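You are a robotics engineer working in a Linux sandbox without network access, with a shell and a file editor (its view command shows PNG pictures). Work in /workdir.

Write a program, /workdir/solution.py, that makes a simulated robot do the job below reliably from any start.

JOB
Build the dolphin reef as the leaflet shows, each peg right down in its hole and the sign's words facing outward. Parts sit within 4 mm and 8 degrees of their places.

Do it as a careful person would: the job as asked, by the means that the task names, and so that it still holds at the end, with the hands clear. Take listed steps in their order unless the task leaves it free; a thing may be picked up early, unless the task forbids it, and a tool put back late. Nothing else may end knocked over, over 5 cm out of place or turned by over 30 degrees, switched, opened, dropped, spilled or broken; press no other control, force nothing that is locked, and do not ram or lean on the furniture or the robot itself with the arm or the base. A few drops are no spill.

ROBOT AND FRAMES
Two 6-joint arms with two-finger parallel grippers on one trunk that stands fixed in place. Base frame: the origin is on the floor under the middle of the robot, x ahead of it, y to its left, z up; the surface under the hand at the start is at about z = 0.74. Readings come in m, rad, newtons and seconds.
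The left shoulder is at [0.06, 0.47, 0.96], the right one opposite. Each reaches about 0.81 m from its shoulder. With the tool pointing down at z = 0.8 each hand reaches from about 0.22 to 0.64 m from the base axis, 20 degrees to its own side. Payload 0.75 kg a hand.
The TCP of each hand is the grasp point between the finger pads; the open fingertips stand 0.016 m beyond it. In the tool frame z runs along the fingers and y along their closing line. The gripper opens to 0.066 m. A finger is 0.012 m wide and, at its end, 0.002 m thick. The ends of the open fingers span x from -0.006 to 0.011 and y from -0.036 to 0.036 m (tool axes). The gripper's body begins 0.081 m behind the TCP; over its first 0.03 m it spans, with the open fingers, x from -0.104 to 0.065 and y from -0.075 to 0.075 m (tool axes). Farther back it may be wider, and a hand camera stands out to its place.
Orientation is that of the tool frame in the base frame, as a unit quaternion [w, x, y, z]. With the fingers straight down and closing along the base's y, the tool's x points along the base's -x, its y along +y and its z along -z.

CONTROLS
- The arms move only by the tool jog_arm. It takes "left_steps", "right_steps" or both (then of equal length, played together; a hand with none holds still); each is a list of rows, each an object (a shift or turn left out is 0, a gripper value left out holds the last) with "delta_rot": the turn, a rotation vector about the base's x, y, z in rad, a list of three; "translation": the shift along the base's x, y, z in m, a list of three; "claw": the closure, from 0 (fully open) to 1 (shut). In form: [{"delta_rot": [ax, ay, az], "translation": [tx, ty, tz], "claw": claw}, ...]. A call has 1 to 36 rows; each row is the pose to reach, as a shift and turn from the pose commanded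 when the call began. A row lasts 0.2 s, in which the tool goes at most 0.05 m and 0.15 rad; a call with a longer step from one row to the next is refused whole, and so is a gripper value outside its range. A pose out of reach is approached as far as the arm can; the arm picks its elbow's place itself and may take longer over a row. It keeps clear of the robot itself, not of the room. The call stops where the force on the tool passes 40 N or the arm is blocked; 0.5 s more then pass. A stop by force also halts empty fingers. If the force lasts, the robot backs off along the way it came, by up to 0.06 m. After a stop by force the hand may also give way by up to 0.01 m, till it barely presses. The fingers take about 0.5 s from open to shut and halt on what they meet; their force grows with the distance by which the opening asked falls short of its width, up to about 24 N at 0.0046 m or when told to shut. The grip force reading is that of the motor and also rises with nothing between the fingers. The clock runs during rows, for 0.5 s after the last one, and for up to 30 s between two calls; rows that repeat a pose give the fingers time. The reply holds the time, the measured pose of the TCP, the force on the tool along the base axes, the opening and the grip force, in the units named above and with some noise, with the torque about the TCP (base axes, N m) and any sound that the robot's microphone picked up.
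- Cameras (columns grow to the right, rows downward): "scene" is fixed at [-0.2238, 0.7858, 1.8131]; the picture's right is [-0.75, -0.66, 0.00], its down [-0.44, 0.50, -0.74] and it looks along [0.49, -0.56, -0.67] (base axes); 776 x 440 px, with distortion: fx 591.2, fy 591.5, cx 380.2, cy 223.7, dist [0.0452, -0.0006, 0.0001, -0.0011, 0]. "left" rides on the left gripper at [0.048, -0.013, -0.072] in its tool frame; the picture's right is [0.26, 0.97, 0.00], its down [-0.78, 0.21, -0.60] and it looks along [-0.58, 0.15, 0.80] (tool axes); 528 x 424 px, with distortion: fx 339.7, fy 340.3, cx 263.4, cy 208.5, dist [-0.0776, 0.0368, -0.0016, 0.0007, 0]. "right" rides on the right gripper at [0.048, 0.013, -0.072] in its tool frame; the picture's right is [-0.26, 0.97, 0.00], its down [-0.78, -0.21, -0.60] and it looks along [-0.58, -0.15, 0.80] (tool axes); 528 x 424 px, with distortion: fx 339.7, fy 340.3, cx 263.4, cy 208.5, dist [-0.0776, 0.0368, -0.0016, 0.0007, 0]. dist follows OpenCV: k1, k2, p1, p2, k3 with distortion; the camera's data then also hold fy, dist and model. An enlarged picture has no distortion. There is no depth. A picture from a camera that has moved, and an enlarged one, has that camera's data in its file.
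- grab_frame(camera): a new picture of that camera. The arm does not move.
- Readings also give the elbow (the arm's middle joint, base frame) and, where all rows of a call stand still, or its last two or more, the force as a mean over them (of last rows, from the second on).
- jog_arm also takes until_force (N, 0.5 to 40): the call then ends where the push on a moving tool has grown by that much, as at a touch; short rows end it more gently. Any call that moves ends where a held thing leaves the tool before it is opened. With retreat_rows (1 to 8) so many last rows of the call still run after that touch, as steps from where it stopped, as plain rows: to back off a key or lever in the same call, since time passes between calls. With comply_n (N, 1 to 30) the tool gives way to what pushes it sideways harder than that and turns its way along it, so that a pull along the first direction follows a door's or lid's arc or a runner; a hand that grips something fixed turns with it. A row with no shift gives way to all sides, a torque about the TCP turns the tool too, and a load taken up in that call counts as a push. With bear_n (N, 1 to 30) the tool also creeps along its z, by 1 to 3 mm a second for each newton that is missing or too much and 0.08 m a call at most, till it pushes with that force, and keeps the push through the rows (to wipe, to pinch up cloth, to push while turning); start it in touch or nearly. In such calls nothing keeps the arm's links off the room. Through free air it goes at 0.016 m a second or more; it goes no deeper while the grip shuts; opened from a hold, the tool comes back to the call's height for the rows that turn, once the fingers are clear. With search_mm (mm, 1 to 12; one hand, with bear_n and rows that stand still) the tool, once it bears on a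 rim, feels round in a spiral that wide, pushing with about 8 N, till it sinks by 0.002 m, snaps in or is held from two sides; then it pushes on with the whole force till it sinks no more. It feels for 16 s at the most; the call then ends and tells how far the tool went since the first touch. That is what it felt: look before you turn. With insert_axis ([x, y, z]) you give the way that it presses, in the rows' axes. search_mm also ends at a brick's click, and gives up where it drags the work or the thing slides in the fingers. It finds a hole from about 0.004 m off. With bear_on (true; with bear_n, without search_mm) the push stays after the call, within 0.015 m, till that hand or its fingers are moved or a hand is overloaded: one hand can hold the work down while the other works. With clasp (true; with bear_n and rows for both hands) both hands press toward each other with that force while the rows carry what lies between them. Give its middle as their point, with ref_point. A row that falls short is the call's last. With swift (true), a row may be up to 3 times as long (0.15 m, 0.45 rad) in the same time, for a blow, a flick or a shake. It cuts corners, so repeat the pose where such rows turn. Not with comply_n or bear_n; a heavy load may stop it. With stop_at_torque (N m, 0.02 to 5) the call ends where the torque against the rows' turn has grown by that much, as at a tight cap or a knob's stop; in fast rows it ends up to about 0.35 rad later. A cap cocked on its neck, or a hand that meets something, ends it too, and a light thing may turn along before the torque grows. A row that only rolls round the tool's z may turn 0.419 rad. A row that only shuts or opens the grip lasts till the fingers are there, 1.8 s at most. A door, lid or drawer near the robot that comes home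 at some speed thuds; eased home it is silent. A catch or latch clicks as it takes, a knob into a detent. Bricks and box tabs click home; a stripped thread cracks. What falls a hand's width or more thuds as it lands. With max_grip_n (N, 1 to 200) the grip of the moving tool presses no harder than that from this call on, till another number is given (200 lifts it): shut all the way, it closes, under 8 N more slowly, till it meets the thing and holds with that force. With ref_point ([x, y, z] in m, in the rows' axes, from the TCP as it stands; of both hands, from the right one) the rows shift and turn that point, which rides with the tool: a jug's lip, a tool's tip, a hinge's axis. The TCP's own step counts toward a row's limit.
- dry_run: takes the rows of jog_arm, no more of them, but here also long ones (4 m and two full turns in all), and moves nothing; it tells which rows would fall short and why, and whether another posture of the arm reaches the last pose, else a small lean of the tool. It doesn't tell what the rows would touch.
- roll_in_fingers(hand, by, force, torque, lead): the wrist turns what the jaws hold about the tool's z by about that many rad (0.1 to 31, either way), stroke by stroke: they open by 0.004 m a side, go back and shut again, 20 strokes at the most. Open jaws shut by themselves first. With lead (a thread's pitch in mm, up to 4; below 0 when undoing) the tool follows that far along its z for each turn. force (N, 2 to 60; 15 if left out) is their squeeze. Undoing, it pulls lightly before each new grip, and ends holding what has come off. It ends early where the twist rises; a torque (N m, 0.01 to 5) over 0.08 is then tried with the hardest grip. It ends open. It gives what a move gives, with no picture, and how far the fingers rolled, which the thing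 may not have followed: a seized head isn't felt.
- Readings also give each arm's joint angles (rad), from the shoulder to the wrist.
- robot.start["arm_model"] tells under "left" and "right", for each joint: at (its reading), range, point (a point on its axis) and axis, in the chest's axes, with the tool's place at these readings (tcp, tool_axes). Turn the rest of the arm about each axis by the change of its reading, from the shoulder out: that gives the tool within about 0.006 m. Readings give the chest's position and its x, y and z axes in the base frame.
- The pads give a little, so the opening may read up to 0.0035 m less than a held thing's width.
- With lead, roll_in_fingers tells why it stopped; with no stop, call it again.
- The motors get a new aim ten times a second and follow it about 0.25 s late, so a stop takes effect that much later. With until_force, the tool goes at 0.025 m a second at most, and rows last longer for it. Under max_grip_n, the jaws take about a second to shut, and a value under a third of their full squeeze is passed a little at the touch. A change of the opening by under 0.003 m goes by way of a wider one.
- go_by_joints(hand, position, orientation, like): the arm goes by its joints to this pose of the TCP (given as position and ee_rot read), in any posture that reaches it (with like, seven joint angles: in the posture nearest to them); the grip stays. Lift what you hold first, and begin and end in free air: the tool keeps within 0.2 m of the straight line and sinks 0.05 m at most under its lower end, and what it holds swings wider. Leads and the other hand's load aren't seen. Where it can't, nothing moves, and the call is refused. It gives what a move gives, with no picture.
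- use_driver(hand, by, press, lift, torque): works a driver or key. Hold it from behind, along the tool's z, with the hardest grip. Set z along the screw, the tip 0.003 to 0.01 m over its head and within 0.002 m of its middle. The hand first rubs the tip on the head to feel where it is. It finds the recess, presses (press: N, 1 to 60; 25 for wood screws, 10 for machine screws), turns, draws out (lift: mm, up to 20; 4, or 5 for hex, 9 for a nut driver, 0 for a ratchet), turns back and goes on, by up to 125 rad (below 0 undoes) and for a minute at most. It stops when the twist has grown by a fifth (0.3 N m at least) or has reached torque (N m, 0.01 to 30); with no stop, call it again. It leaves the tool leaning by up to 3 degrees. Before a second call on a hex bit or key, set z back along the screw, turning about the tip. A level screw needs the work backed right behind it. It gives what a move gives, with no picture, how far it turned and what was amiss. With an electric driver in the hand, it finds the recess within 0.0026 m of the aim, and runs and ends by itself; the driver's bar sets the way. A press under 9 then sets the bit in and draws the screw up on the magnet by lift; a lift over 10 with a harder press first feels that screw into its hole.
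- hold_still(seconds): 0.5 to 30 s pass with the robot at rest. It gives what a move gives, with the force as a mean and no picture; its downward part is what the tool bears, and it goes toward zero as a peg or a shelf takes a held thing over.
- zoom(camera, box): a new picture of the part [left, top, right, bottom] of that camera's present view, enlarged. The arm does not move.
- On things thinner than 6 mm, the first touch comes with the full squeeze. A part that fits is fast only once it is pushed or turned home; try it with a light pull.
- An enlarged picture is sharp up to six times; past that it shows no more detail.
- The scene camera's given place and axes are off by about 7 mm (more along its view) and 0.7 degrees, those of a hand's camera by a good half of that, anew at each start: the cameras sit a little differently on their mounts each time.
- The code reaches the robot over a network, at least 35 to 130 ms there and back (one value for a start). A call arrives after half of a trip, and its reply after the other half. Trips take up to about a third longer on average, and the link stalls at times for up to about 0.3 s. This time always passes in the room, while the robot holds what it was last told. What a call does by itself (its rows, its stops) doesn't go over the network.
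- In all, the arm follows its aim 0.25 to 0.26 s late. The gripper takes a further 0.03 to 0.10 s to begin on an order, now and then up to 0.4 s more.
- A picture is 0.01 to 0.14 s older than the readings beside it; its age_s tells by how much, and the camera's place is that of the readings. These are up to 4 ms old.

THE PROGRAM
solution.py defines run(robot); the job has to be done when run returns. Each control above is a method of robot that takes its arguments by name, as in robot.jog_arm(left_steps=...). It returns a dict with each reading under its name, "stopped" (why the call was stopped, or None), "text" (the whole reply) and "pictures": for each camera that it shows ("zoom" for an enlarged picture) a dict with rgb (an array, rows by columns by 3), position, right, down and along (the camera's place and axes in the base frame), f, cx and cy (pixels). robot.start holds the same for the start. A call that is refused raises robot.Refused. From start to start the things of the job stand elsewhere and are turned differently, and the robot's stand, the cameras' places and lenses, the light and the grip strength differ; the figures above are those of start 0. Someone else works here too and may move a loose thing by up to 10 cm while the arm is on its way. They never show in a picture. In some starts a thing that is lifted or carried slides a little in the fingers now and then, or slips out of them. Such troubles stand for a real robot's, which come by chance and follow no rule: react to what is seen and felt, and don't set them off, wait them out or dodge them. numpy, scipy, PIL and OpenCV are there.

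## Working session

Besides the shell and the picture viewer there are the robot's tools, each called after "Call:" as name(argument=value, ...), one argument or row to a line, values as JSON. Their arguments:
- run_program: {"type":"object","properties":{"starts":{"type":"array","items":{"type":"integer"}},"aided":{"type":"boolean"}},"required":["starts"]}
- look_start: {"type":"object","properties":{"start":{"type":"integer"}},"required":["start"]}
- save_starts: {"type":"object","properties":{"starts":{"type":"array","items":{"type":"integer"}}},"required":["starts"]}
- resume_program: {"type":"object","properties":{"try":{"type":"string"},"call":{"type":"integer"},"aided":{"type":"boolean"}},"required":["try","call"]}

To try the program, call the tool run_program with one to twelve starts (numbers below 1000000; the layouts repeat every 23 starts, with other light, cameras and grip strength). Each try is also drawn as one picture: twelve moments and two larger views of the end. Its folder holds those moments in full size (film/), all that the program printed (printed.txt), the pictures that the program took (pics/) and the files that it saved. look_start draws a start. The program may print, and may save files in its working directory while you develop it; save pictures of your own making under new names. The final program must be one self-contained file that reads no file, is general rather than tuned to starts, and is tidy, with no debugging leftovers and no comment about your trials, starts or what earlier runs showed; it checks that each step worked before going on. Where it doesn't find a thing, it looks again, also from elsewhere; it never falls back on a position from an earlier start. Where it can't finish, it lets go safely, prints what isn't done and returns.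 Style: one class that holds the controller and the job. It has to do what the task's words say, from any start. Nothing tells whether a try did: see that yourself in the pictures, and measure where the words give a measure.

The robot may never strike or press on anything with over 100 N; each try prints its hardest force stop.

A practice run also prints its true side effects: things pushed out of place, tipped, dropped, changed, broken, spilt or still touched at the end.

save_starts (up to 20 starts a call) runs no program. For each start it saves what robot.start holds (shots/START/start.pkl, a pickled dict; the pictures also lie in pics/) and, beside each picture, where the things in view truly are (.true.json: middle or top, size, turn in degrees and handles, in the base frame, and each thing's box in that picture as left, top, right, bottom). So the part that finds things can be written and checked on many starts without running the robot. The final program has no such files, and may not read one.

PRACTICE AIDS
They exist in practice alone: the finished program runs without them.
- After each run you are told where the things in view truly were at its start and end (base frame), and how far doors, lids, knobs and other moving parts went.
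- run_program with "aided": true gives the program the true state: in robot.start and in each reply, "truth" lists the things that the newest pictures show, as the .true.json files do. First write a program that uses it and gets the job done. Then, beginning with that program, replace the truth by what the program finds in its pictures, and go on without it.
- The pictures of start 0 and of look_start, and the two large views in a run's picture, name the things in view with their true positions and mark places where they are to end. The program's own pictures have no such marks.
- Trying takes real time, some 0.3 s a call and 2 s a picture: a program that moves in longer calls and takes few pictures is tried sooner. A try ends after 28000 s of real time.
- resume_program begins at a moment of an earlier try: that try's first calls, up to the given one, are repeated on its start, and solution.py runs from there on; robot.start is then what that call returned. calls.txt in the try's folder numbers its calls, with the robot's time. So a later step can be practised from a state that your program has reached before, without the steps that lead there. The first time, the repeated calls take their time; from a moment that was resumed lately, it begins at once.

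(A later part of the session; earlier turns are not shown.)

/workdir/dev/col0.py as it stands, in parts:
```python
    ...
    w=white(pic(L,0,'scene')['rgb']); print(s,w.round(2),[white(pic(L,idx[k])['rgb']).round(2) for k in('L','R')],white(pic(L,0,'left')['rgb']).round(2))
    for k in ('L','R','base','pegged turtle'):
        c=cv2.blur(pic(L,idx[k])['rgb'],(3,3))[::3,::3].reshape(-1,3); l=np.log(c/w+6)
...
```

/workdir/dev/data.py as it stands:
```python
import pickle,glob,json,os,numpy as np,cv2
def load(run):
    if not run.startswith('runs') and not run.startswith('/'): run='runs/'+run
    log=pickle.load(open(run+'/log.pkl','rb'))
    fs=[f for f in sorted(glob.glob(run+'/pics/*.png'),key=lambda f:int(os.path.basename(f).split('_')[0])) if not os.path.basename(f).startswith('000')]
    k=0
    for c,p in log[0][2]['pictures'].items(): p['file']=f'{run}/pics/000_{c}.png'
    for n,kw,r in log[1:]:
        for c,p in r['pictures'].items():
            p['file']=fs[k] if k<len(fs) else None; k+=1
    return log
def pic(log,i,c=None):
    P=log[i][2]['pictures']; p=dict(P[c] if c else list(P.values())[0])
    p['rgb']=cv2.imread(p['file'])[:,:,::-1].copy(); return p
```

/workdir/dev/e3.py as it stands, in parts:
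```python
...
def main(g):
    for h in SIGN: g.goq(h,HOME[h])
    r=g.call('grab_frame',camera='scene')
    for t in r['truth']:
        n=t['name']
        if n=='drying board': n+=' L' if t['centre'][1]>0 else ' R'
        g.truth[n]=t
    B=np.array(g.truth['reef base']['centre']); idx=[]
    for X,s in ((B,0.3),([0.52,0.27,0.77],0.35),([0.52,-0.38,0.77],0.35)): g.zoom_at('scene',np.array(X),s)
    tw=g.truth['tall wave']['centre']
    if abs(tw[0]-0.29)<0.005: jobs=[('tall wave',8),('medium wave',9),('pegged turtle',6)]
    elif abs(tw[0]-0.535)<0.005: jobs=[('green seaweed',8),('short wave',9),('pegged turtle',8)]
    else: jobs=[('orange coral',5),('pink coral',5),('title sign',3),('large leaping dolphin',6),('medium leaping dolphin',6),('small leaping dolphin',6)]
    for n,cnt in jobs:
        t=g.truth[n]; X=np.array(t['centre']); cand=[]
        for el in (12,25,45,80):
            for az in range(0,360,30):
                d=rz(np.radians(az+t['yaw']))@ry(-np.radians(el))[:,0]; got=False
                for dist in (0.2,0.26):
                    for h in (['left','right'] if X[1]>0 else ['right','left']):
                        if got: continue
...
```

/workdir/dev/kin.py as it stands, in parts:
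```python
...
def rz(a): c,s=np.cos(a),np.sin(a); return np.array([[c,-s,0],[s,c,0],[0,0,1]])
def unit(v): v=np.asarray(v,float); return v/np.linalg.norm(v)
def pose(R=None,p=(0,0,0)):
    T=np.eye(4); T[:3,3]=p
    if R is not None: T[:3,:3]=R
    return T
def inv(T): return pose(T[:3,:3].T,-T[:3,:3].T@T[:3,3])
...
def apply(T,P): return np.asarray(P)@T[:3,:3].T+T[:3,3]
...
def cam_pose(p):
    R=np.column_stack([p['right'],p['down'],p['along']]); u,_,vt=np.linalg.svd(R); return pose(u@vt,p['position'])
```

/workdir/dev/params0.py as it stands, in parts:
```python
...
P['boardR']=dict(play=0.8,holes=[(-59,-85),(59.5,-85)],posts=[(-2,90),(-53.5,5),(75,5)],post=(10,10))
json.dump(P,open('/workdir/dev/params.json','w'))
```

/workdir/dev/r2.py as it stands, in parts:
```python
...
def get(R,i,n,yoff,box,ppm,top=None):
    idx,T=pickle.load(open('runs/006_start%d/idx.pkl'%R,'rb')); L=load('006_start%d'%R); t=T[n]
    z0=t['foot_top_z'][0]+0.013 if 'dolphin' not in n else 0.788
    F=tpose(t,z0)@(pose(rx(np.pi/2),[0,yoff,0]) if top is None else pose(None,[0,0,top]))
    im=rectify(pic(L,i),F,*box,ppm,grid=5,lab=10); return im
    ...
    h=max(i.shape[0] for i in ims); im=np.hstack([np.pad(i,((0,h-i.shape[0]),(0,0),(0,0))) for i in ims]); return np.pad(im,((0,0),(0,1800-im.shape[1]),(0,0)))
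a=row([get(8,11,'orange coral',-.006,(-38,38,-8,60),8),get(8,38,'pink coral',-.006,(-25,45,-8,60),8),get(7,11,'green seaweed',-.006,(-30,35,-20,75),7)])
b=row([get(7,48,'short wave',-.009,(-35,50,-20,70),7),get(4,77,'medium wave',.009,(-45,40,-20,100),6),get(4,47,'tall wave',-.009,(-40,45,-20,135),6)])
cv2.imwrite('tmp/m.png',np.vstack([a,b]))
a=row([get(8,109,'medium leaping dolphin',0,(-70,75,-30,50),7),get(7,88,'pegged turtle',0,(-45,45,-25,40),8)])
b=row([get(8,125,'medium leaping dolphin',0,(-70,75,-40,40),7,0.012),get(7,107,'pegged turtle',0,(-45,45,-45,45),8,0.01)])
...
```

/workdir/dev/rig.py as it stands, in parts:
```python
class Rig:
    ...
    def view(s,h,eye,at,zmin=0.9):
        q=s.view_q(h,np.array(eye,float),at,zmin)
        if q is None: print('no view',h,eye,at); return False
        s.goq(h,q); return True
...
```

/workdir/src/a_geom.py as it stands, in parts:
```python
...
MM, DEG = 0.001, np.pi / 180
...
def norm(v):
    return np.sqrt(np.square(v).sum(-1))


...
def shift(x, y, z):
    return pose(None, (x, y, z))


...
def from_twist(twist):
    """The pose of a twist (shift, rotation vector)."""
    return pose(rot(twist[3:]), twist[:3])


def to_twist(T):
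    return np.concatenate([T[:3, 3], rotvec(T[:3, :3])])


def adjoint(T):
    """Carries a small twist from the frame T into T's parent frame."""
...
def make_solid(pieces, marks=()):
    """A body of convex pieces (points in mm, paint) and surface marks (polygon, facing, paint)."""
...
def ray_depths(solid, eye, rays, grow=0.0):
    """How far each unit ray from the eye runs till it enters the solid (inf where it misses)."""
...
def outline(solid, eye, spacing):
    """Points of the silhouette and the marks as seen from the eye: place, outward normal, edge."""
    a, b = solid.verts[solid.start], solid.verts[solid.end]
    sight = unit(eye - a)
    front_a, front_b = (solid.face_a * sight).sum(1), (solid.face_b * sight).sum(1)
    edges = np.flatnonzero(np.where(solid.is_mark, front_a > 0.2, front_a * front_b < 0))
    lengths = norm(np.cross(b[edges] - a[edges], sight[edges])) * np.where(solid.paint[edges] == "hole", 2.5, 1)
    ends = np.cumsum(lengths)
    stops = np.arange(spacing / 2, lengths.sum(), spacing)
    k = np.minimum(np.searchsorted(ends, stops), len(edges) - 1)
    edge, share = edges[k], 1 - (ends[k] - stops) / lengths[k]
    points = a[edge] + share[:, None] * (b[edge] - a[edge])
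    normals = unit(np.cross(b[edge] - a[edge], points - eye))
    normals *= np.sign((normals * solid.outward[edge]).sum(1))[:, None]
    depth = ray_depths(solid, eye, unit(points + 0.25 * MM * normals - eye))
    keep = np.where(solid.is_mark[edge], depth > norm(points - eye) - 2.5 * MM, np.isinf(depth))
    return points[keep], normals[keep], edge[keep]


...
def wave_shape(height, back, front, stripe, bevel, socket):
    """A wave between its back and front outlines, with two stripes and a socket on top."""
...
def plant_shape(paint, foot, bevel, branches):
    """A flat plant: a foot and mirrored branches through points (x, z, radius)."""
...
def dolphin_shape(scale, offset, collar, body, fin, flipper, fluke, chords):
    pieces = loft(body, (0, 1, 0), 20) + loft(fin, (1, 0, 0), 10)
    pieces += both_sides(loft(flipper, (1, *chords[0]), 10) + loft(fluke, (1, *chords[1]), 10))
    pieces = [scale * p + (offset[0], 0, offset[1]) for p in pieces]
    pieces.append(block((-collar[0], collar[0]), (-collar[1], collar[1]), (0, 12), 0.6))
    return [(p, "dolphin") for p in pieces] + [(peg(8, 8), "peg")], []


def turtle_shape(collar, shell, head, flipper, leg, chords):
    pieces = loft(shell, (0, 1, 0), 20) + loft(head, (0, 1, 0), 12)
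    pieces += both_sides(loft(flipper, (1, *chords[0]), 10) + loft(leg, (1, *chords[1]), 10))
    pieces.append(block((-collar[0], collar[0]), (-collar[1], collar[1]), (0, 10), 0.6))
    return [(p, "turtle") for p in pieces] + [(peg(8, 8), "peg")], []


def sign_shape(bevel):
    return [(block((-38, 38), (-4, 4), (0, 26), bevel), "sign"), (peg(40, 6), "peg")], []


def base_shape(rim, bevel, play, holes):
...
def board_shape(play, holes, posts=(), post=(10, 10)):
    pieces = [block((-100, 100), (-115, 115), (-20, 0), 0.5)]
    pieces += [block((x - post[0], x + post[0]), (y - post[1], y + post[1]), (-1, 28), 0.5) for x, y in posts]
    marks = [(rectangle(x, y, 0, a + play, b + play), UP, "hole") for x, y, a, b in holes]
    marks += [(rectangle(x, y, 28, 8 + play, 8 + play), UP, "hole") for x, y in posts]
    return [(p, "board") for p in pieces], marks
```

View /workdir/tmp/m.png

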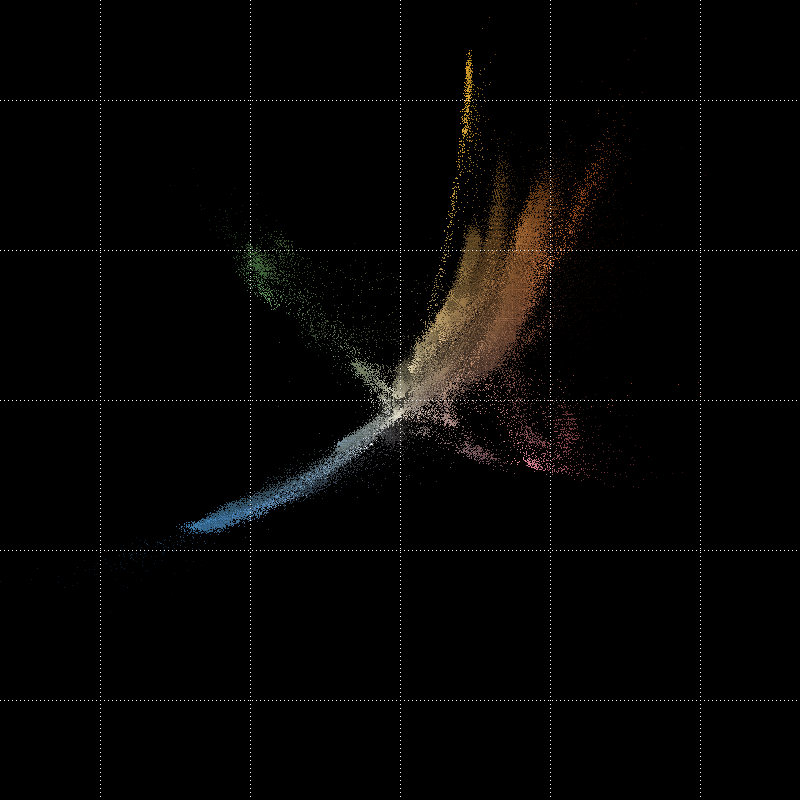

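```bash
cd /workdir; cat > src/c_vision.py <<'EOF'


# ---------------------------------------------------------------- pictures

# Paints in log chroma (red/green, green/blue): hue in degrees, spread across it, least and most saturation.
PAINTS = {
    "blue": (213, 0.16, 0.30, 2.5), "green": (134, 0.17, 0.28, 2.0), "pink": (-17, 0.15, 0.28, 1.2),
    "orange": (46, 0.11, 0.62, 2.0), "dolphin": (50, 0.10, 0.45, 1.3), "turtle": (54, 0.11, 0.25, 1.2),
    "base": (41, 0.10, 0.18, 1.0), "board": (61, 0.07, 0.18, 0.7), "peg": (57, 0.10, 0.25, 1.0),
    "sign": (72, 0.06, 0.06, 0.27), "black": (0, 0.14, -0.12, 0.12),
}


def table_white(rgb):
    """The colour cast of a picture, from its bright and pale parts."""
    pixels = cv2.blur(rgb, (5, 5))[::4, ::4].reshape(-1, 3) + 1.0
    top = pixels.max(1)
    pale = pixels[(pixels.min(1) > 0.64 * top) & (top >= np.median(top)) & (top < 252)]
    return np.median(pale / pale.mean(1)[:, None], 0) if len(pale) > 50 else np.ones(3)


def make_view(camera, picture, white):
    image = (picture["rgb"] / white).astype(np.float32)
    return SimpleNamespace(camera=camera, image=image, f=picture["f"], blurred={},
                           centre=np.array([picture["cx"], picture["cy"]]) - 0.5,
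                           size=np.array(image.shape[1::-1]))


def project(view, points):
    """Pixels of points given in the camera's frame."""
    return view.centre + view.f * points[..., :2] / np.maximum(points[..., 2:], 1e-3)


def blurred(view, step):
    if step not in view.blurred:
        view.blurred[step] = cv2.GaussianBlur(view.image, (0, 0), 0.25 + 0.45 * step)
    return view.blurred[step]


def likeness(colours, paint):
    """How well colours fit a paint, from 0 to 1."""
    hue, spread, least, most = PAINTS[paint]
    logs = np.log(colours + 6)
    a, b = logs[..., 0] - logs[..., 1], logs[..., 1] - logs[..., 2]
    c, s = np.float32(np.cos(hue * DEG)), np.float32(np.sin(hue * DEG))
    along, across = a * c + b * s, b * c - a * s
    top = np.maximum(np.maximum(colours[..., 0], colours[..., 1]), colours[..., 2])
    beyond = np.maximum(0, np.maximum(least * top / (top + 12) - along, along - most))
    fit = np.exp(-0.5 * (np.square(across / spread) + np.square(beyond / 0.07)))
    return fit / (1 + (top / 95) ** 6) if paint == "black" else fit


def edge_likeness(inside, outside, paint):
    """How well the colours on both sides of an edge fit the border of that paint."""
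    if paint in ("hole", "stripe"):
        contrast = np.log((outside.sum(-1) + 30) / (inside.sum(-1) + 30))
        if paint == "hole":
            return np.clip(0.05 + 2.2 * contrast, 0.03, 1)
        return np.clip(-4 * contrast, 0, 1) * (0.2 + 0.8 * likeness(outside, "blue"))
    return (0.04 + 0.96 * likeness(inside, paint)) * (1 - 0.55 * likeness(outside, paint))


def find_edges(view, pixels, normals, paints, step, count=9):
    """Edges along each pixel's normal, up to count steps away: their offsets and strengths."""
    stops = np.arange(-count - 3, count + 4) * step
    tangents = normals[:, ::-1] * (1, -1)
    line = pixels[:, None] + stops[:, None] * normals[:, None]
    lines = np.concatenate([line + k * step * tangents[:, None] for k in (-1.5, 0, 1.5)]).astype(np.float32)
    colours = cv2.remap(blurred(view, step), lines, None, cv2.INTER_LINEAR, borderMode=cv2.BORDER_REPLICATE)
    left, middle, right = colours.reshape(3, len(pixels), -1, 3)
    profile = (left + middle + right) / 3
    rise = profile[:, 2:] - profile[:, :-2]
    slope = norm(2 * rise - rise.mean(-1, keepdims=True))
    before, here, after = slope[:, 1:-3], slope[:, 2:-2], slope[:, 3:-1]
    offsets = stops[3:-3] + step * np.clip(0.5 * (after - before) / (2 * here - before - after + 1e-6), -1, 1)
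    floor = 7 + 0.07 * profile[:, 3:-3].mean(-1)
    strength = here ** 2 / (here ** 2 + floor ** 2 + 3 * np.square(right - left)[:, 3:-3].sum(-1))
    strength *= (here >= before) & (here > after)
    for paint in set(paints):
        rows, k = paints == paint, 1 if paint == "stripe" else 2
        strength[rows] *= edge_likeness(profile[rows, 3 - k:-3 - k], profile[rows, 3 + k:k - 3], paint)
    return offsets, strength


def edge_maps(view, paint, step):
    """For 12 outward directions, how much each place of the shrunk picture looks like the paint's border."""
    if (paint, step) not in view.blurred:
        image = cv2.resize(blurred(view, step), None, fx=1 / step, fy=1 / step, interpolation=cv2.INTER_LINEAR)
        size, maps = image.shape[1::-1], []
        moved = [cv2.warpAffine(image, np.array([[1, 0, -1.2 * np.cos(a)], [0, 1, -1.2 * np.sin(a)]]), size,
                                borderMode=cv2.BORDER_REPLICATE) for a in np.arange(12) * np.pi / 6]
        change = [np.square(moved[k] - moved[k - 6]) @ np.ones(3, np.float32) for k in range(6)]
        floor = np.square(8 + 0.1 * image[..., 1])
        for k in range(12):
            strength = change[k % 6] / (change[k % 6] + floor + 2 * change[(k + 3) % 6])
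            strength = cv2.dilate(strength * edge_likeness(moved[k - 6], moved[k], paint), np.ones((3, 3)))
            maps.append(cv2.GaussianBlur(strength, (0, 0), 1.0))
        view.blurred[paint, step] = np.array(maps)
    return view.blurred[paint, step]


def shift_scores(view, pixels, normals, paints, step, count):
    """Mean border likeness of an outline for every shift of up to count steps each way."""
    scores = np.zeros((2 * count + 1, 2 * count + 1), np.float32)
    cells = np.round((pixels + 0.5) / step - 0.5).astype(int) - count
    turns = np.round(np.arctan2(normals[:, 1], normals[:, 0]) * 6 / np.pi).astype(int) % 12
    for (u, v), turn, paint in zip(cells.tolist(), turns.tolist(), paints.tolist()):
        patch = edge_maps(view, paint, step)[turn, max(v, 0):max(v + len(scores), 0), max(u, 0):max(u + len(scores), 0)]
        top, left = max(-v, 0), max(-u, 0)
        scores[top:top + patch.shape[0], left:left + patch.shape[1]] += patch - 0.15
    return 0.15 + scores / max(len(pixels), 1)


def pixel_gradients(view, T, points, normals):
    """Pixels and pixel normals of outline points, and how a twist of the body moves them along the normals."""
    seen, out = apply(T, points), normals @ T[:3, :3].T
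    flat = norm(out[:, :2])[:, None]
    gain = view.f / np.maximum(seen[:, 2:], 1e-3) / flat
    return project(view, seen), out[:, :2] / flat, gain * np.hstack([normals, np.cross(points, normals)])


def match_edges(offsets, strength, expected, width):
    """The likeliest edge near each expected offset: how far off it lies and how sure it is."""
    weights = strength * np.exp(-0.5 * np.square((offsets - expected[:, None]) / width))
    sharp = weights ** 2
    return (sharp * offsets).sum(1) / (sharp.sum(1) + 1e-12) - expected, weights.max(1)
EOF
cat > dev/ba.py <<'EOF'
import sys,json,copy,pickle,time,os; sys.path.insert(0,'/workdir/dev')
from kin import cam_pose,read_pose,read_q,fk
from data import *
for f in ('a_geom','c_vision'): exec(open(f'/workdir/src/{f}.py').read())
NAMES={'orange coral':'orange','pink coral':'pink','green seaweed':'seaweed','tall wave':'tall','medium wave':'medium','short wave':'short','pegged turtle':'turtle','title sign':'sign','large leaping dolphin':'dl','medium leaping dolphin':'dm','small leaping dolphin':'ds','reef base':'base','drying board L':'boardL','drying board R':'boardR'}
def shape(P,n):
    p=P[n]
    if n in('short','medium','tall'): return wave_shape({'short':58,'medium':92,'tall':125}[n],**p)
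    if n in('orange','pink','seaweed'): return plant_shape({'seaweed':'green'}.get(n,n),**p)
    if n in('dl','dm','ds'): return dolphin_shape(**p,**P['dolphin'])
    if n=='turtle': return turtle_shape(**p)
    if n=='sign': return sign_shape(**p)
    if n=='base': return base_shape(p['rim'],p['bevel'],p['play'],[(*h,*s) for h,s in zip(p['holes'],[(20,10)]*6+[(8,8),(40,6)])])
    if n=='boardL': return board_shape(p['play'],[(*h,20,10) for h in p['holes']])
    if n=='boardR': return board_shape(p['play'],[(*h,*s) for h,s in zip(p['holes'],[(40,6),(8,8)])],p['posts'],p['post'])
def verts(P,n):
    a,b=shape(P,n); return np.vstack([np.asarray(x[0],float) for x in list(a)+list(b)])*MM
def leaves(x,path=()):
    if isinstance(x,dict): return [l for k in x for l in leaves(x[k],path+(k,))]
    if isinstance(x,list): return [l for k in range(len(x)) for l in leaves(x[k],path+(k,))]
    return [path]
def pget(P,path):
    for k in path: P=P[k]
    return P
def pset(P,path,v): pget(P,path[:-1])[path[-1]]=float(v)
def seat(P,n):
    if n in('orange','pink'): return 'boardL',shift(*np.array(P['boardL']['holes'][n=='pink'])*MM,0)
    if n=='sign': return 'boardR',shift(*np.array(P['boardR']['holes'][0])*MM,0)
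    if n in('dl','dm','ds'): return 'boardR',shift(*np.array(P['boardR']['posts'][('dl','dm','ds').index(n)])*MM,0.028)
def samples(view,C,objs,S,n,px=5,grow=1.0):
    T=inv(C)@objs[n]; s=S[n]; c=apply(T,s.centre)
    if c[2]<0.03: return None
    if np.any(np.abs(project(view,c)-view.size/2)>view.size/2+1.5*view.f*s.radius/c[2]): return None
    eye=inv(T)[:3,3]; X,N,E=outline(s,eye,max(px*c[2]/view.f,0.0008)*(2 if s.radius>0.12 else 1))
    if not len(X): return None
    U,n2,J=pixel_gradients(view,T,X,N); k=np.all((U>4)&(U<view.size-5),1)&(apply(T,X)[:,2]>0.03)
    if view.mask is not None: k[k]=view.mask[U[k,1].astype(int),U[k,0].astype(int)]==0
    for m in objs:
        if m==n or not k.any(): continue
        M=inv(objs[m])@objs[n]; e=apply(M,eye); Y=apply(M,X[k])
        big=S[m].radius>0.12
        k[k]=ray_depths(S[m],e,unit(Y-e),(-0.3 if big else grow)*MM)>norm(Y-e)
    if k.sum()<8: return None
    return SimpleNamespace(X=X[k],N=N[k],E=E[k],U=U[k],n2=n2[k],J=J[k],paint=s.paint[E[k]],T=T,name=n,z=c[2])
def draw(view,C,objs,S,scale=1,only=None):
    im=cv2.resize(np.clip(view.image[:,:,::-1],0,255).astype(np.uint8),None,fx=scale,fy=scale,interpolation=cv2.INTER_CUBIC)
    for n in only or objs:
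        s=samples(view,C,objs,S,n,px=3/scale)
        if s is None: continue
        for u in (s.U+0.5)*scale-0.5: im[int(round(u[1])),int(round(u[0]))]=(0,255,0) if n!='seaweed' else (0,0,255)
    return im
def align(views,C,objs,S,names,cov,who='cam',steps=(4,2,1,1),tries=0):
    """refine camera (who='cam', twist in the camera frame) or one object"""
    objs=dict(objs); rng=np.random.default_rng(0)
    def get(v,C,objs,px): return [s for s in (samples(v,C,objs,S,n,px) for n in names) if s]
    if tries:
        v=views[0]; best=(-1,)
        for t in range(tries):
            xi=rng.multivariate_normal(np.zeros(6),cov)*(t>0); C1=C@from_twist(xi) if who=='cam' else C; o1=objs if who=='cam' else {**objs,who:objs[who]@from_twist(xi)}
            if t==0: ss=get(v,C,objs,12)
            if not ss: break
            G=[pixel_gradients(v,inv(C1)@o1[s.name],s.X,s.N) for s in ss]
            U=np.vstack([g[0] for g in G]); back=(np.vstack([s.U for s in ss])-U).mean(0)
            sc=shift_scores(v,U+back,np.vstack([g[1] for g in G]),np.concatenate([s.paint for s in ss]),steps[0],30)
            j,i=np.unravel_index(sc.argmax(),sc.shape)
            if sc.max()>best[0]: best=(sc.max(),xi,back+(np.array([i,j])-30)*steps[0],G)
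        if best[0]>0:
            _,xi,d,G=best
            J=np.vstack([g[2]@(-adjoint(inv(s.T)) if who=='cam' else np.eye(6)) for g,s in zip(G,ss)]); r=np.vstack([g[1] for g in G])@d
            xi=xi+np.linalg.solve(np.eye(6)+cov@J.T@J/100,cov@J.T@r/100)
        else: xi=np.zeros(6)
    else: xi=np.zeros(6)
    C0,O0=C,objs.get(who); q=0
    for step in steps:
        if who=='cam': C=C0@from_twist(xi)
        else: objs[who]=O0@from_twist(xi)
        M=[]
        for v in views:
            for s in get(v,C,objs,6): M.append((s.J@(-adjoint(inv(s.T)) if who=='cam' else np.eye(6)),*find_edges(v,s.U,s.n2,s.paint,step)))
        if not M: break
        J,off,st=[np.vstack(x) for x in zip(*M)]; x0=xi.copy()
        for w in (4,3,2.5,2,1.5,1.5):
            r,wt=match_edges(off,st,J@(xi-x0),w*step); q=wt.mean(); wt=wt**2/(3*step)**2
            H=J.T@(J*wt[:,None]); xi=np.linalg.solve(np.eye(6)+cov@H,cov@(J.T@(wt*r)+H@xi))
    return (C0@from_twist(xi) if who=='cam' else O0@from_twist(xi)),q
def loadview(L,i,whites):
    cam=L[i][1]['camera']; p=pic(L,i); v=make_view(cam,p,whites[cam]); v.mask=None; v.C=cam_pose(p)
    if cam!='scene':
        m=(likeness(blurred(v,2),'black')>0.6)&(blurred(v,2).max(2)<70)
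        v.mask=cv2.dilate(cv2.morphologyEx(m.astype(np.uint8),cv2.MORPH_OPEN,np.ones((31,31))),np.ones((15,15)))
    return v
def getwhites(L): return {c:table_white(pic(L,0,c)['rgb']) for c in('scene','left','right')}
EOF
cat > dev/ba_init.py <<'EOF'
from ba import *
P=json.load(open('dev/params.json')); S={n:make_solid(*shape(P,n)) for n in NAMES.values()}
for n,s in S.items(): print(n,len(s.verts),len(s.start),(np.ptp(s.verts,axis=0)*1000).round(1),end='; ')
D={}
for R in ['004_start1']+['005_start%d'%s for s in [0,3,4,8,11,15,18,20]]+['006_start%d'%s for s in (4,7,8)]:
    L=load(R); W=getwhites(L); T={}
    for _,_,r in L:
        for t in r.get('truth',[]):
            n=t['name']+((' L' if t['centre'][1]>0 else ' R') if t['name']=='drying board' else '')
            if n in NAMES: T[NAMES[n]]=t
    objs={n:pose(rz(t['yaw']*DEG),t['centre'])@shift(*-S[n].centre) for n,t in T.items() if t['tilt']==0}
    for n in objs: objs[n][2,3]={'base':.782,'boardL':.76,'boardR':.76}.get(n,.753)
    for n in list(objs):
        if seat(P,n): objs[n]=objs[seat(P,n)[0]]@seat(P,n)[1]
    groups={}; k=0
    for i,(name,kw,r) in enumerate(L):
        if name=='jog_arm': k=i
        if name=='zoom': groups.setdefault('scene' if kw['camera']=='scene' else k,[]).append(i)
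    cams={}; t0=time.time(); truth=copy.deepcopy(objs)
    for g,ii in groups.items():
        if R[:3]=='004' and len(ii)==9: continue
        vs=[loadview(L,i,W) for i in ii]; C=vs[0].C
        if g=='scene':
            cov=np.diag([.007,.007,.012,.012,.012,.012])**2
            C,q=align(vs[:1],C,objs,S,['base'],cov,tries=3); C,q=align(vs,C,objs,S,list(objs),cov,steps=(3,2,1))
        else:
            cov=np.diag([.008,.008,.008,.05,.05,.06])**2
            C,q=align(vs,C,objs,S,list(objs),cov,tries=25,steps=(3,4,3,2,1))
        cams[g]=dict(C=C,ii=ii,q=q,C0=vs[0].C)
    print(R,[(g,round(c['q'],2)) for g,c in cams.items()].__repr__().replace('np.float64',''),time.time()-t0,flush=True)
    D[R]=dict(objs=objs,cams=cams,truth=truth)
pickle.dump(D,open('dev/ba.pkl','wb'))
EOF
PYTHONPATH=dev python3 dev/ba_init.py
```

```text
Traceback (most recent call last):
  File "/workdir/dev/ba_init.py", line 1, in <module>
    from ba import *
  File "/workdir/dev/ba.py", line 2, in <module>
    from kin import cam_pose,read_pose,read_q,fk
  File "/workdir/dev/kin.py", line 1, in <module>
    import numpy as np, cv2, pickle, time
ModuleNotFoundError: No module named 'cv2'
```

```bash
cd /workdir; echo $PYTHONPATH; OMP_NUM_THREADS=1 python3 dev/ba_init.py
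```

```text
orange 912 978 [60.6 12.  62.4]; pink 720 782 [49.  12.  53.7]; seaweed 720 782 [36.6 12.  82.2]; tall 300 548 [ 58.   18.2 138. ]; medium 284 515 [ 58.   18.2 105. ]; short 284 516 [58.  18.2 71. ]; turtle 704 1384 [67.  70.3 38.3]; sign 48 96 [76.  8. 39.]; dl 828 1624 [138.2  62.3  64.6]; dm 828 1624 [109.9  49.6  55.5]; ds 828 1624 [84.9 38.3 47.5]; base 128 246 [336.  200.5  42. ]; boardL 48 72 [200. 230.  20.]; boardR 116 212 [200. 230.  48.]; 004_start1 [('scene', (0.46)), (30, (0.75)), (34, (0.76)), (38, (0.58)), (42, (0.76))] 3.5019869804382324
005_start0 [('scene', (0.47))] 1.7155029773712158
005_start3 [('scene', (0.42))] 1.8414671421051025Traceback (most recent call last):
  File "/workdir/dev/ba_init.py", line 14, in <module>
    if seat(P,n): objs[n]=objs[seat(P,n)[0]]@seat(P,n)[1]
                          ~~~~^^^^^^^^^^^^^^
KeyError: 'boardR'
```

```bash
cd /workdir; python3 - <<'EOF'
s=open('dev/ba_init.py').read()
s=s.replace("    for n in objs: objs[n][2,3]","    if 'boardR' not in objs: objs['boardR']=objs['sign']@shift(.059,.085,0)\n    if 'boardL' not in objs: objs['boardL']=objs['pink']@shift(-.05,.085,0)\n    for n in objs: objs[n][2,3]")
s=s.replace("[(g,round(c['q'],2)) for g,c in cams.items()].__repr__().replace('np.float64','')","' '.join('%s:%.2f'%(g,c['q']) for g,c in cams.items())")
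open('dev/ba_init.py','w').write(s)
EOF
cat > dev/ba_show.py <<'EOF'
from ba import *
def sheet(ims,cols):
    h=max(i.shape[0] for i in ims);w=max(i.shape[1] for i in ims); ims=[np.pad(i,((0,h-i.shape[0]),(0,w-i.shape[1]),(0,0))) for i in ims]
    ims=ims+[ims[0]*0]*(-len(ims)%cols); return np.vstack([np.hstack(ims[i:i+cols]) for i in range(0,len(ims),cols)])
if __name__=='__main__':
    P=json.load(open('dev/params.json')); S={n:make_solid(*shape(P,n)) for n in NAMES.values()}; D=pickle.load(open('dev/ba.pkl','rb')); ims=[]
    for a in sys.argv[1:]:
        R,i=a.split(':'); R=R if '_' in R else '006_start'+R; i=int(i); L=load(R); v=loadview(L,i,getwhites(L))
        c=[c for c in D[R]['cams'].values() if i in c['ii']][0]; ims.append(draw(v,c['C'],{**D[R]['objs'],**c.get('objs',{})},S))
    cv2.imwrite('tmp/m.png',sheet(ims,3))
EOF
export OMP_NUM_THREADS=1; python3 dev/ba_init.py | cut -c1-400 | tail -n +2; python3 dev/ba_show.py 8:11 7:48 7:88 8:109 8:125 7:11
```

```text
005_start0 scene:0.47 1.3072535991668701
005_start3 scene:0.42 1.7154226303100586
005_start4 scene:0.46 1.7027859687805176
005_start8 scene:0.46 1.8114879131317139
005_start11 scene:0.48 2.061048746109009
005_start15 scene:0.42 1.9887447357177734
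005_start18 scene:0.49 2.1723973751068115
005_start20 scene:0.42 2.184288740158081
006_start4 scene:0.54 9:0.63 15:0.61 20:0.52 25:0.58 31:0.57 37:0.66 45:0.59 50:0.58 55:0.57 61:0.62 64:0.61 69:0.57 75:0.53 79:0.58 84:0.58 89:0.54 94:0.54 98:0.29 104:0.33 110:0.34 116:0.36 119:0.50 123:0.44 11.335728645324707
006_start7 scene:0.53 9:0.53 15:0.55 21:0.58 25:0.51 29:0.47 33:0.64 39:0.55 42:0.41 46:0.45 52:0.69 58:0.62 62:0.50 66:0.51 70:0.51 73:0.50 76:0.56 81:0.53 86:0.38 92:0.39 96:0.34 102:0.36 105:0.47 108:0.33 111:0.42 114:0.40 15.026097059249878
006_start8 scene:0.38 9:0.58 15:0.52 21:0.53 27:0.67 31:0.66 36:0.57 42:0.49 46:0.58 51:0.51 55:0.60 59:0.26 65:0.40 71:0.39 75:0.29 81:0.39 88:0.30 94:0.35 99:0.33 103:0.30 107:0.29 113:0.35 119:0.34 123:0.35 126:0.31 129:0.32 133:0.28 139:0.38 145:0.27 149:0.35 154:0.30 157:0.30 18.22678518295288
```

View /workdir/tmp/m.png

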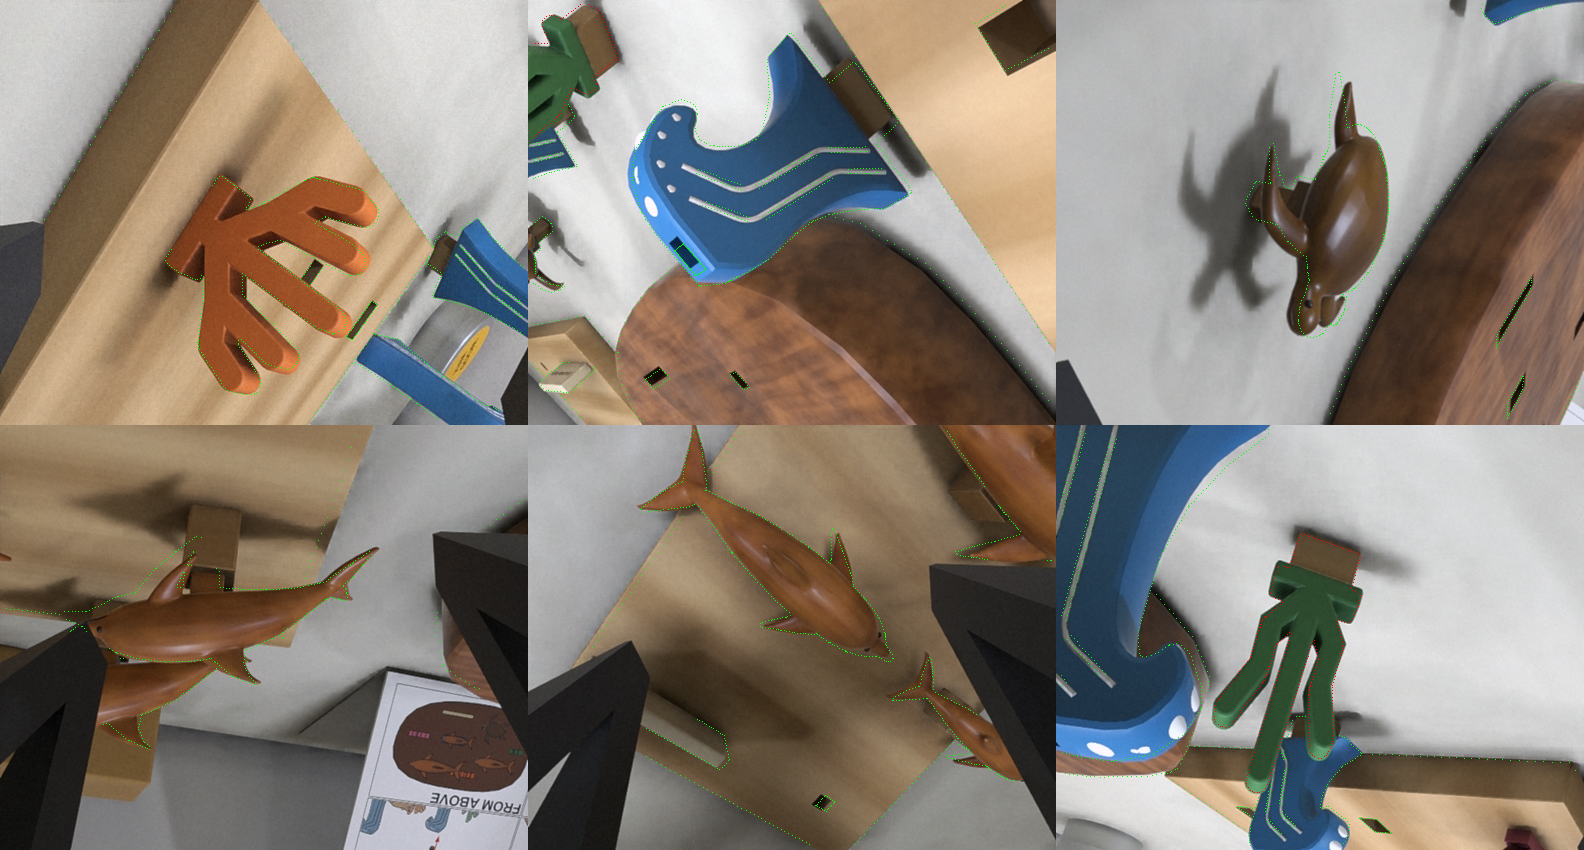

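```bash
cd /workdir; python3 - <<'EOF'
s=open('src/a_geom.py').read()
s=s.replace("keep = np.where(solid.is_mark[edge], depth > norm(points - eye) - 2.5 * MM, np.isinf(depth))","keep = depth - norm(points - eye) > np.where(solid.is_mark[edge], -2.5 * MM, 12 * MM)")
open('src/a_geom.py','w').write(s)
EOF
cat > dev/ba_run.py <<'EOF'
from ba import *
P=json.load(open('dev/params.json')); D=pickle.load(open('dev/ba.pkl','rb'))
paths=leaves(P)
fixed=lambda p: (p[0] in('dm',)) or (p[0]=='boardL' and p[1]=='holes') or (p[1] in('body','fin','shell','head') and p[3]==1) or (p[1] in('back','front') and p[2]==0 and p[3]==1)
paths=[p for p in paths if not fixed(p)]
LOGS={R:load(R) for R in D}; WH={R:getwhites(L) for R,L in LOGS.items()}
ONLY=os.environ.get('ONLY','').split(',') if os.environ.get('ONLY') else None
if ONLY: paths=[p for p in paths if p[0] in ONLY]
for step,width in [tuple(map(float,a.split(','))) for a in sys.argv[1:]]:
    step=int(step); t0=time.time()
    S={n:make_solid(*shape(P,n)) for n in NAMES.values()}; dV={}
    for n in S:
        ids=[k for k,p in enumerate(paths) if p[0]==n or (p[0]=='dolphin' and n in('dl','dm','ds'))]; G=[]
        for k in ids:
            v=pget(P,paths[k]); pset(P,paths[k],v+1e-4); G.append((verts(P,n)-S[n].verts)/1e-4); pset(P,paths[k],v)
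        dV[n]=(ids,np.array(G).transpose(1,2,0) if ids else np.zeros((len(S[n].verts),3,0)))
    off=len(paths)+2; ix={}
    for R,d in D.items():
        for n in d['objs']: ix[R,n]=off; off+=6
        for g,c in d['cams'].items(): ix[R,'c',g]=off; off+=6
    H=np.zeros((off,off)); b=np.zeros(off); stat={n:[] for n in S}
    def add(cols,J,r,w):
        cols=np.array(cols); H[np.ix_(cols,cols)]+=J.T@(J*w[:,None]); b[cols]+=J.T@(w*r)
    rg=lambda k:list(range(ix[k],ix[k]+6))
    for R,d in D.items():
        for g,c in d['cams'].items():
            qs=[]
            for i in c['ii']:
                v=loadview(LOGS[R],i,WH[R])
                for n in d['objs']:
                    s=samples(v,c['C'],d['objs'],S,n,4)
                    if s is None: continue
                    mmpx=s.z/v.f*1000; st=max(1,int(round(step*min(1,0.3/mmpx))))
                    o,stg=find_edges(v,s.U,s.n2,s.paint,st); r,w=match_edges(o,stg,np.zeros(len(o)),width*st)
                    if mmpx<0.5: stat[n].append(np.column_stack([r*mmpx,w]))
                    qs+=list(w)
                    so=S[n]; A,B=so.start[s.E],so.end[s.E]; t=(norm(s.X-so.verts[A])/norm(so.verts[B]-so.verts[A]))[:,None,None]
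                    ids,G=dV[n]; Js=np.einsum('ij,ijk->ik',s.J[:,:3],G[A]*(1-t)+G[B]*t)
                    if n.startswith('b'): w=w*np.where(s.X[:,2]<-0.015,0.3,1)
                    add(ids+[len(paths),len(paths)+1]+rg((R,n))+rg((R,'c',g)),np.hstack([Js,s.n2,s.J,-s.J@adjoint(inv(s.T))]),r,w**2/(4*(0.5**2+(0.12/mmpx)**2)))
            c['q']=np.mean(qs)
            add(rg((R,'c',g)),np.eye(6),to_twist(inv(c['C'])@c['C0']),1/np.array([.01]*3+[.015 if g=='scene' else .06]*3)**2)
        for n,O in d['objs'].items():
            if seat(P,n):
                par,loc=seat(P,n); key=('posts',('dl','dm','ds').index(n)) if n[0]=='d' else ('holes',int(n=='pink'))
                cols=[paths.index((par,*key,k)) for k in(0,1) if (par,*key,k) in paths]
                add(rg((R,n))+rg((R,par))+cols,np.hstack([np.eye(6),-adjoint(inv(loc)),-np.eye(6)[:,:len(cols)]*MM]),to_twist(inv(O)@d['objs'][par]@loc),1/np.array([1e-4,1e-4,2e-5,.002,.002,.002])**2)
            else:
                k=3 if n=='turtle' or n=='boardR' else 1
                add(rg((R,n)),np.eye(6),to_twist(inv(O)@d['truth'][n]),1/np.array([7e-4*k,7e-4*k,3e-5,.0005,.0005,.007])**2)
    damp=np.array([0.02 if p[1]=='scale' else 0.1 if p[1]=='chords' else 0.5 for p in paths]+[0.5,0.5]); H[range(len(damp)),range(len(damp))]+=1/damp**2
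    x=np.linalg.solve(H,b)
    for k,p in enumerate(paths): pset(P,p,pget(P,p)+np.clip(x[k],-1,1))
    for k,p in enumerate(paths):
        if p[0] in('dolphin','turtle') and len(p)==4 and p[1]!='chords' and p[3]>=3: pset(P,p,max(pget(P,p),0.3))
        if p[1]=='bevel': pset(P,p,max(pget(P,p),0.2))
    for R,d in D.items():
        for n in d['objs']: d['objs'][n]=d['objs'][n]@from_twist(x[rg((R,n))])
        for g,c in d['cams'].items(): c['C']=c['C']@from_twist(x[rg((R,'c',g))])
    o=''
    for n,s in stat.items():
        s=np.vstack(s); o+=' %s %.2f/%.2f'%(n[:3],np.sqrt((s[:,0]**2*s[:,1]).sum()/s[:,1].sum()),s[:,1].mean())
    print(step,width,o,'pp',x[len(paths):len(paths)+2].round(2),'%.0fs'%(time.time()-t0),flush=True)
    json.dump(P,open('dev/params.json','w')); pickle.dump(D,open('dev/ba.pkl','wb'))
EOF
export OMP_NUM_THREADS=1; python3 dev/ba_run.py 3,3 3,3 3,2.5 2,3 2,3 2,2.5 2,2 2,2 1,3 1,3 1,2.5 1,2 1,2 1,2 | sed -n '1p;5p;9p;14p'; python3 dev/ba_show.py 8:11 7:48 7:88 8:109 8:125 7:11
```

```text
3 3.0  ora 0.63/0.65 pin 0.65/0.57 sea 0.71/0.66 tal 0.85/0.77 med 0.84/0.74 sho 0.89/0.74 tur 1.09/0.49 sig 0.76/0.51 dl 1.34/0.46 dm 1.08/0.42 ds 1.01/0.48 bas 0.85/0.71 boa 0.43/0.82 boa 0.75/0.65 pp [0.1  0.15] 25s
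2 3.0  ora 0.18/0.69 pin 0.22/0.64 sea 0.24/0.74 tal 0.29/0.82 med 0.34/0.80 sho 0.27/0.81 tur 0.22/0.65 sig 0.28/0.50 dl 0.30/0.57 dm 0.34/0.49 ds 0.31/0.54 bas 0.28/0.74 boa 0.27/0.82 boa 0.28/0.68 pp [0.11 0.12] 21s
1 3.0  ora 0.12/0.69 pin 0.14/0.63 sea 0.18/0.75 tal 0.25/0.81 med 0.23/0.78 sho 0.22/0.79 tur 0.17/0.66 sig 0.26/0.49 dl 0.23/0.59 dm 0.22/0.51 ds 0.24/0.55 bas 0.26/0.73 boa 0.13/0.80 boa 0.17/0.65 pp [0.11 0.11] 15s
1 2.0  ora 0.10/0.70 pin 0.12/0.64 sea 0.14/0.74 tal 0.23/0.78 med 0.21/0.76 sho 0.20/0.76 tur 0.14/0.66 sig 0.25/0.47 dl 0.20/0.59 dm 0.18/0.50 ds 0.21/0.55 bas 0.22/0.70 boa 0.13/0.80 boa 0.15/0.65 pp [0.12 0.13] 15s
```

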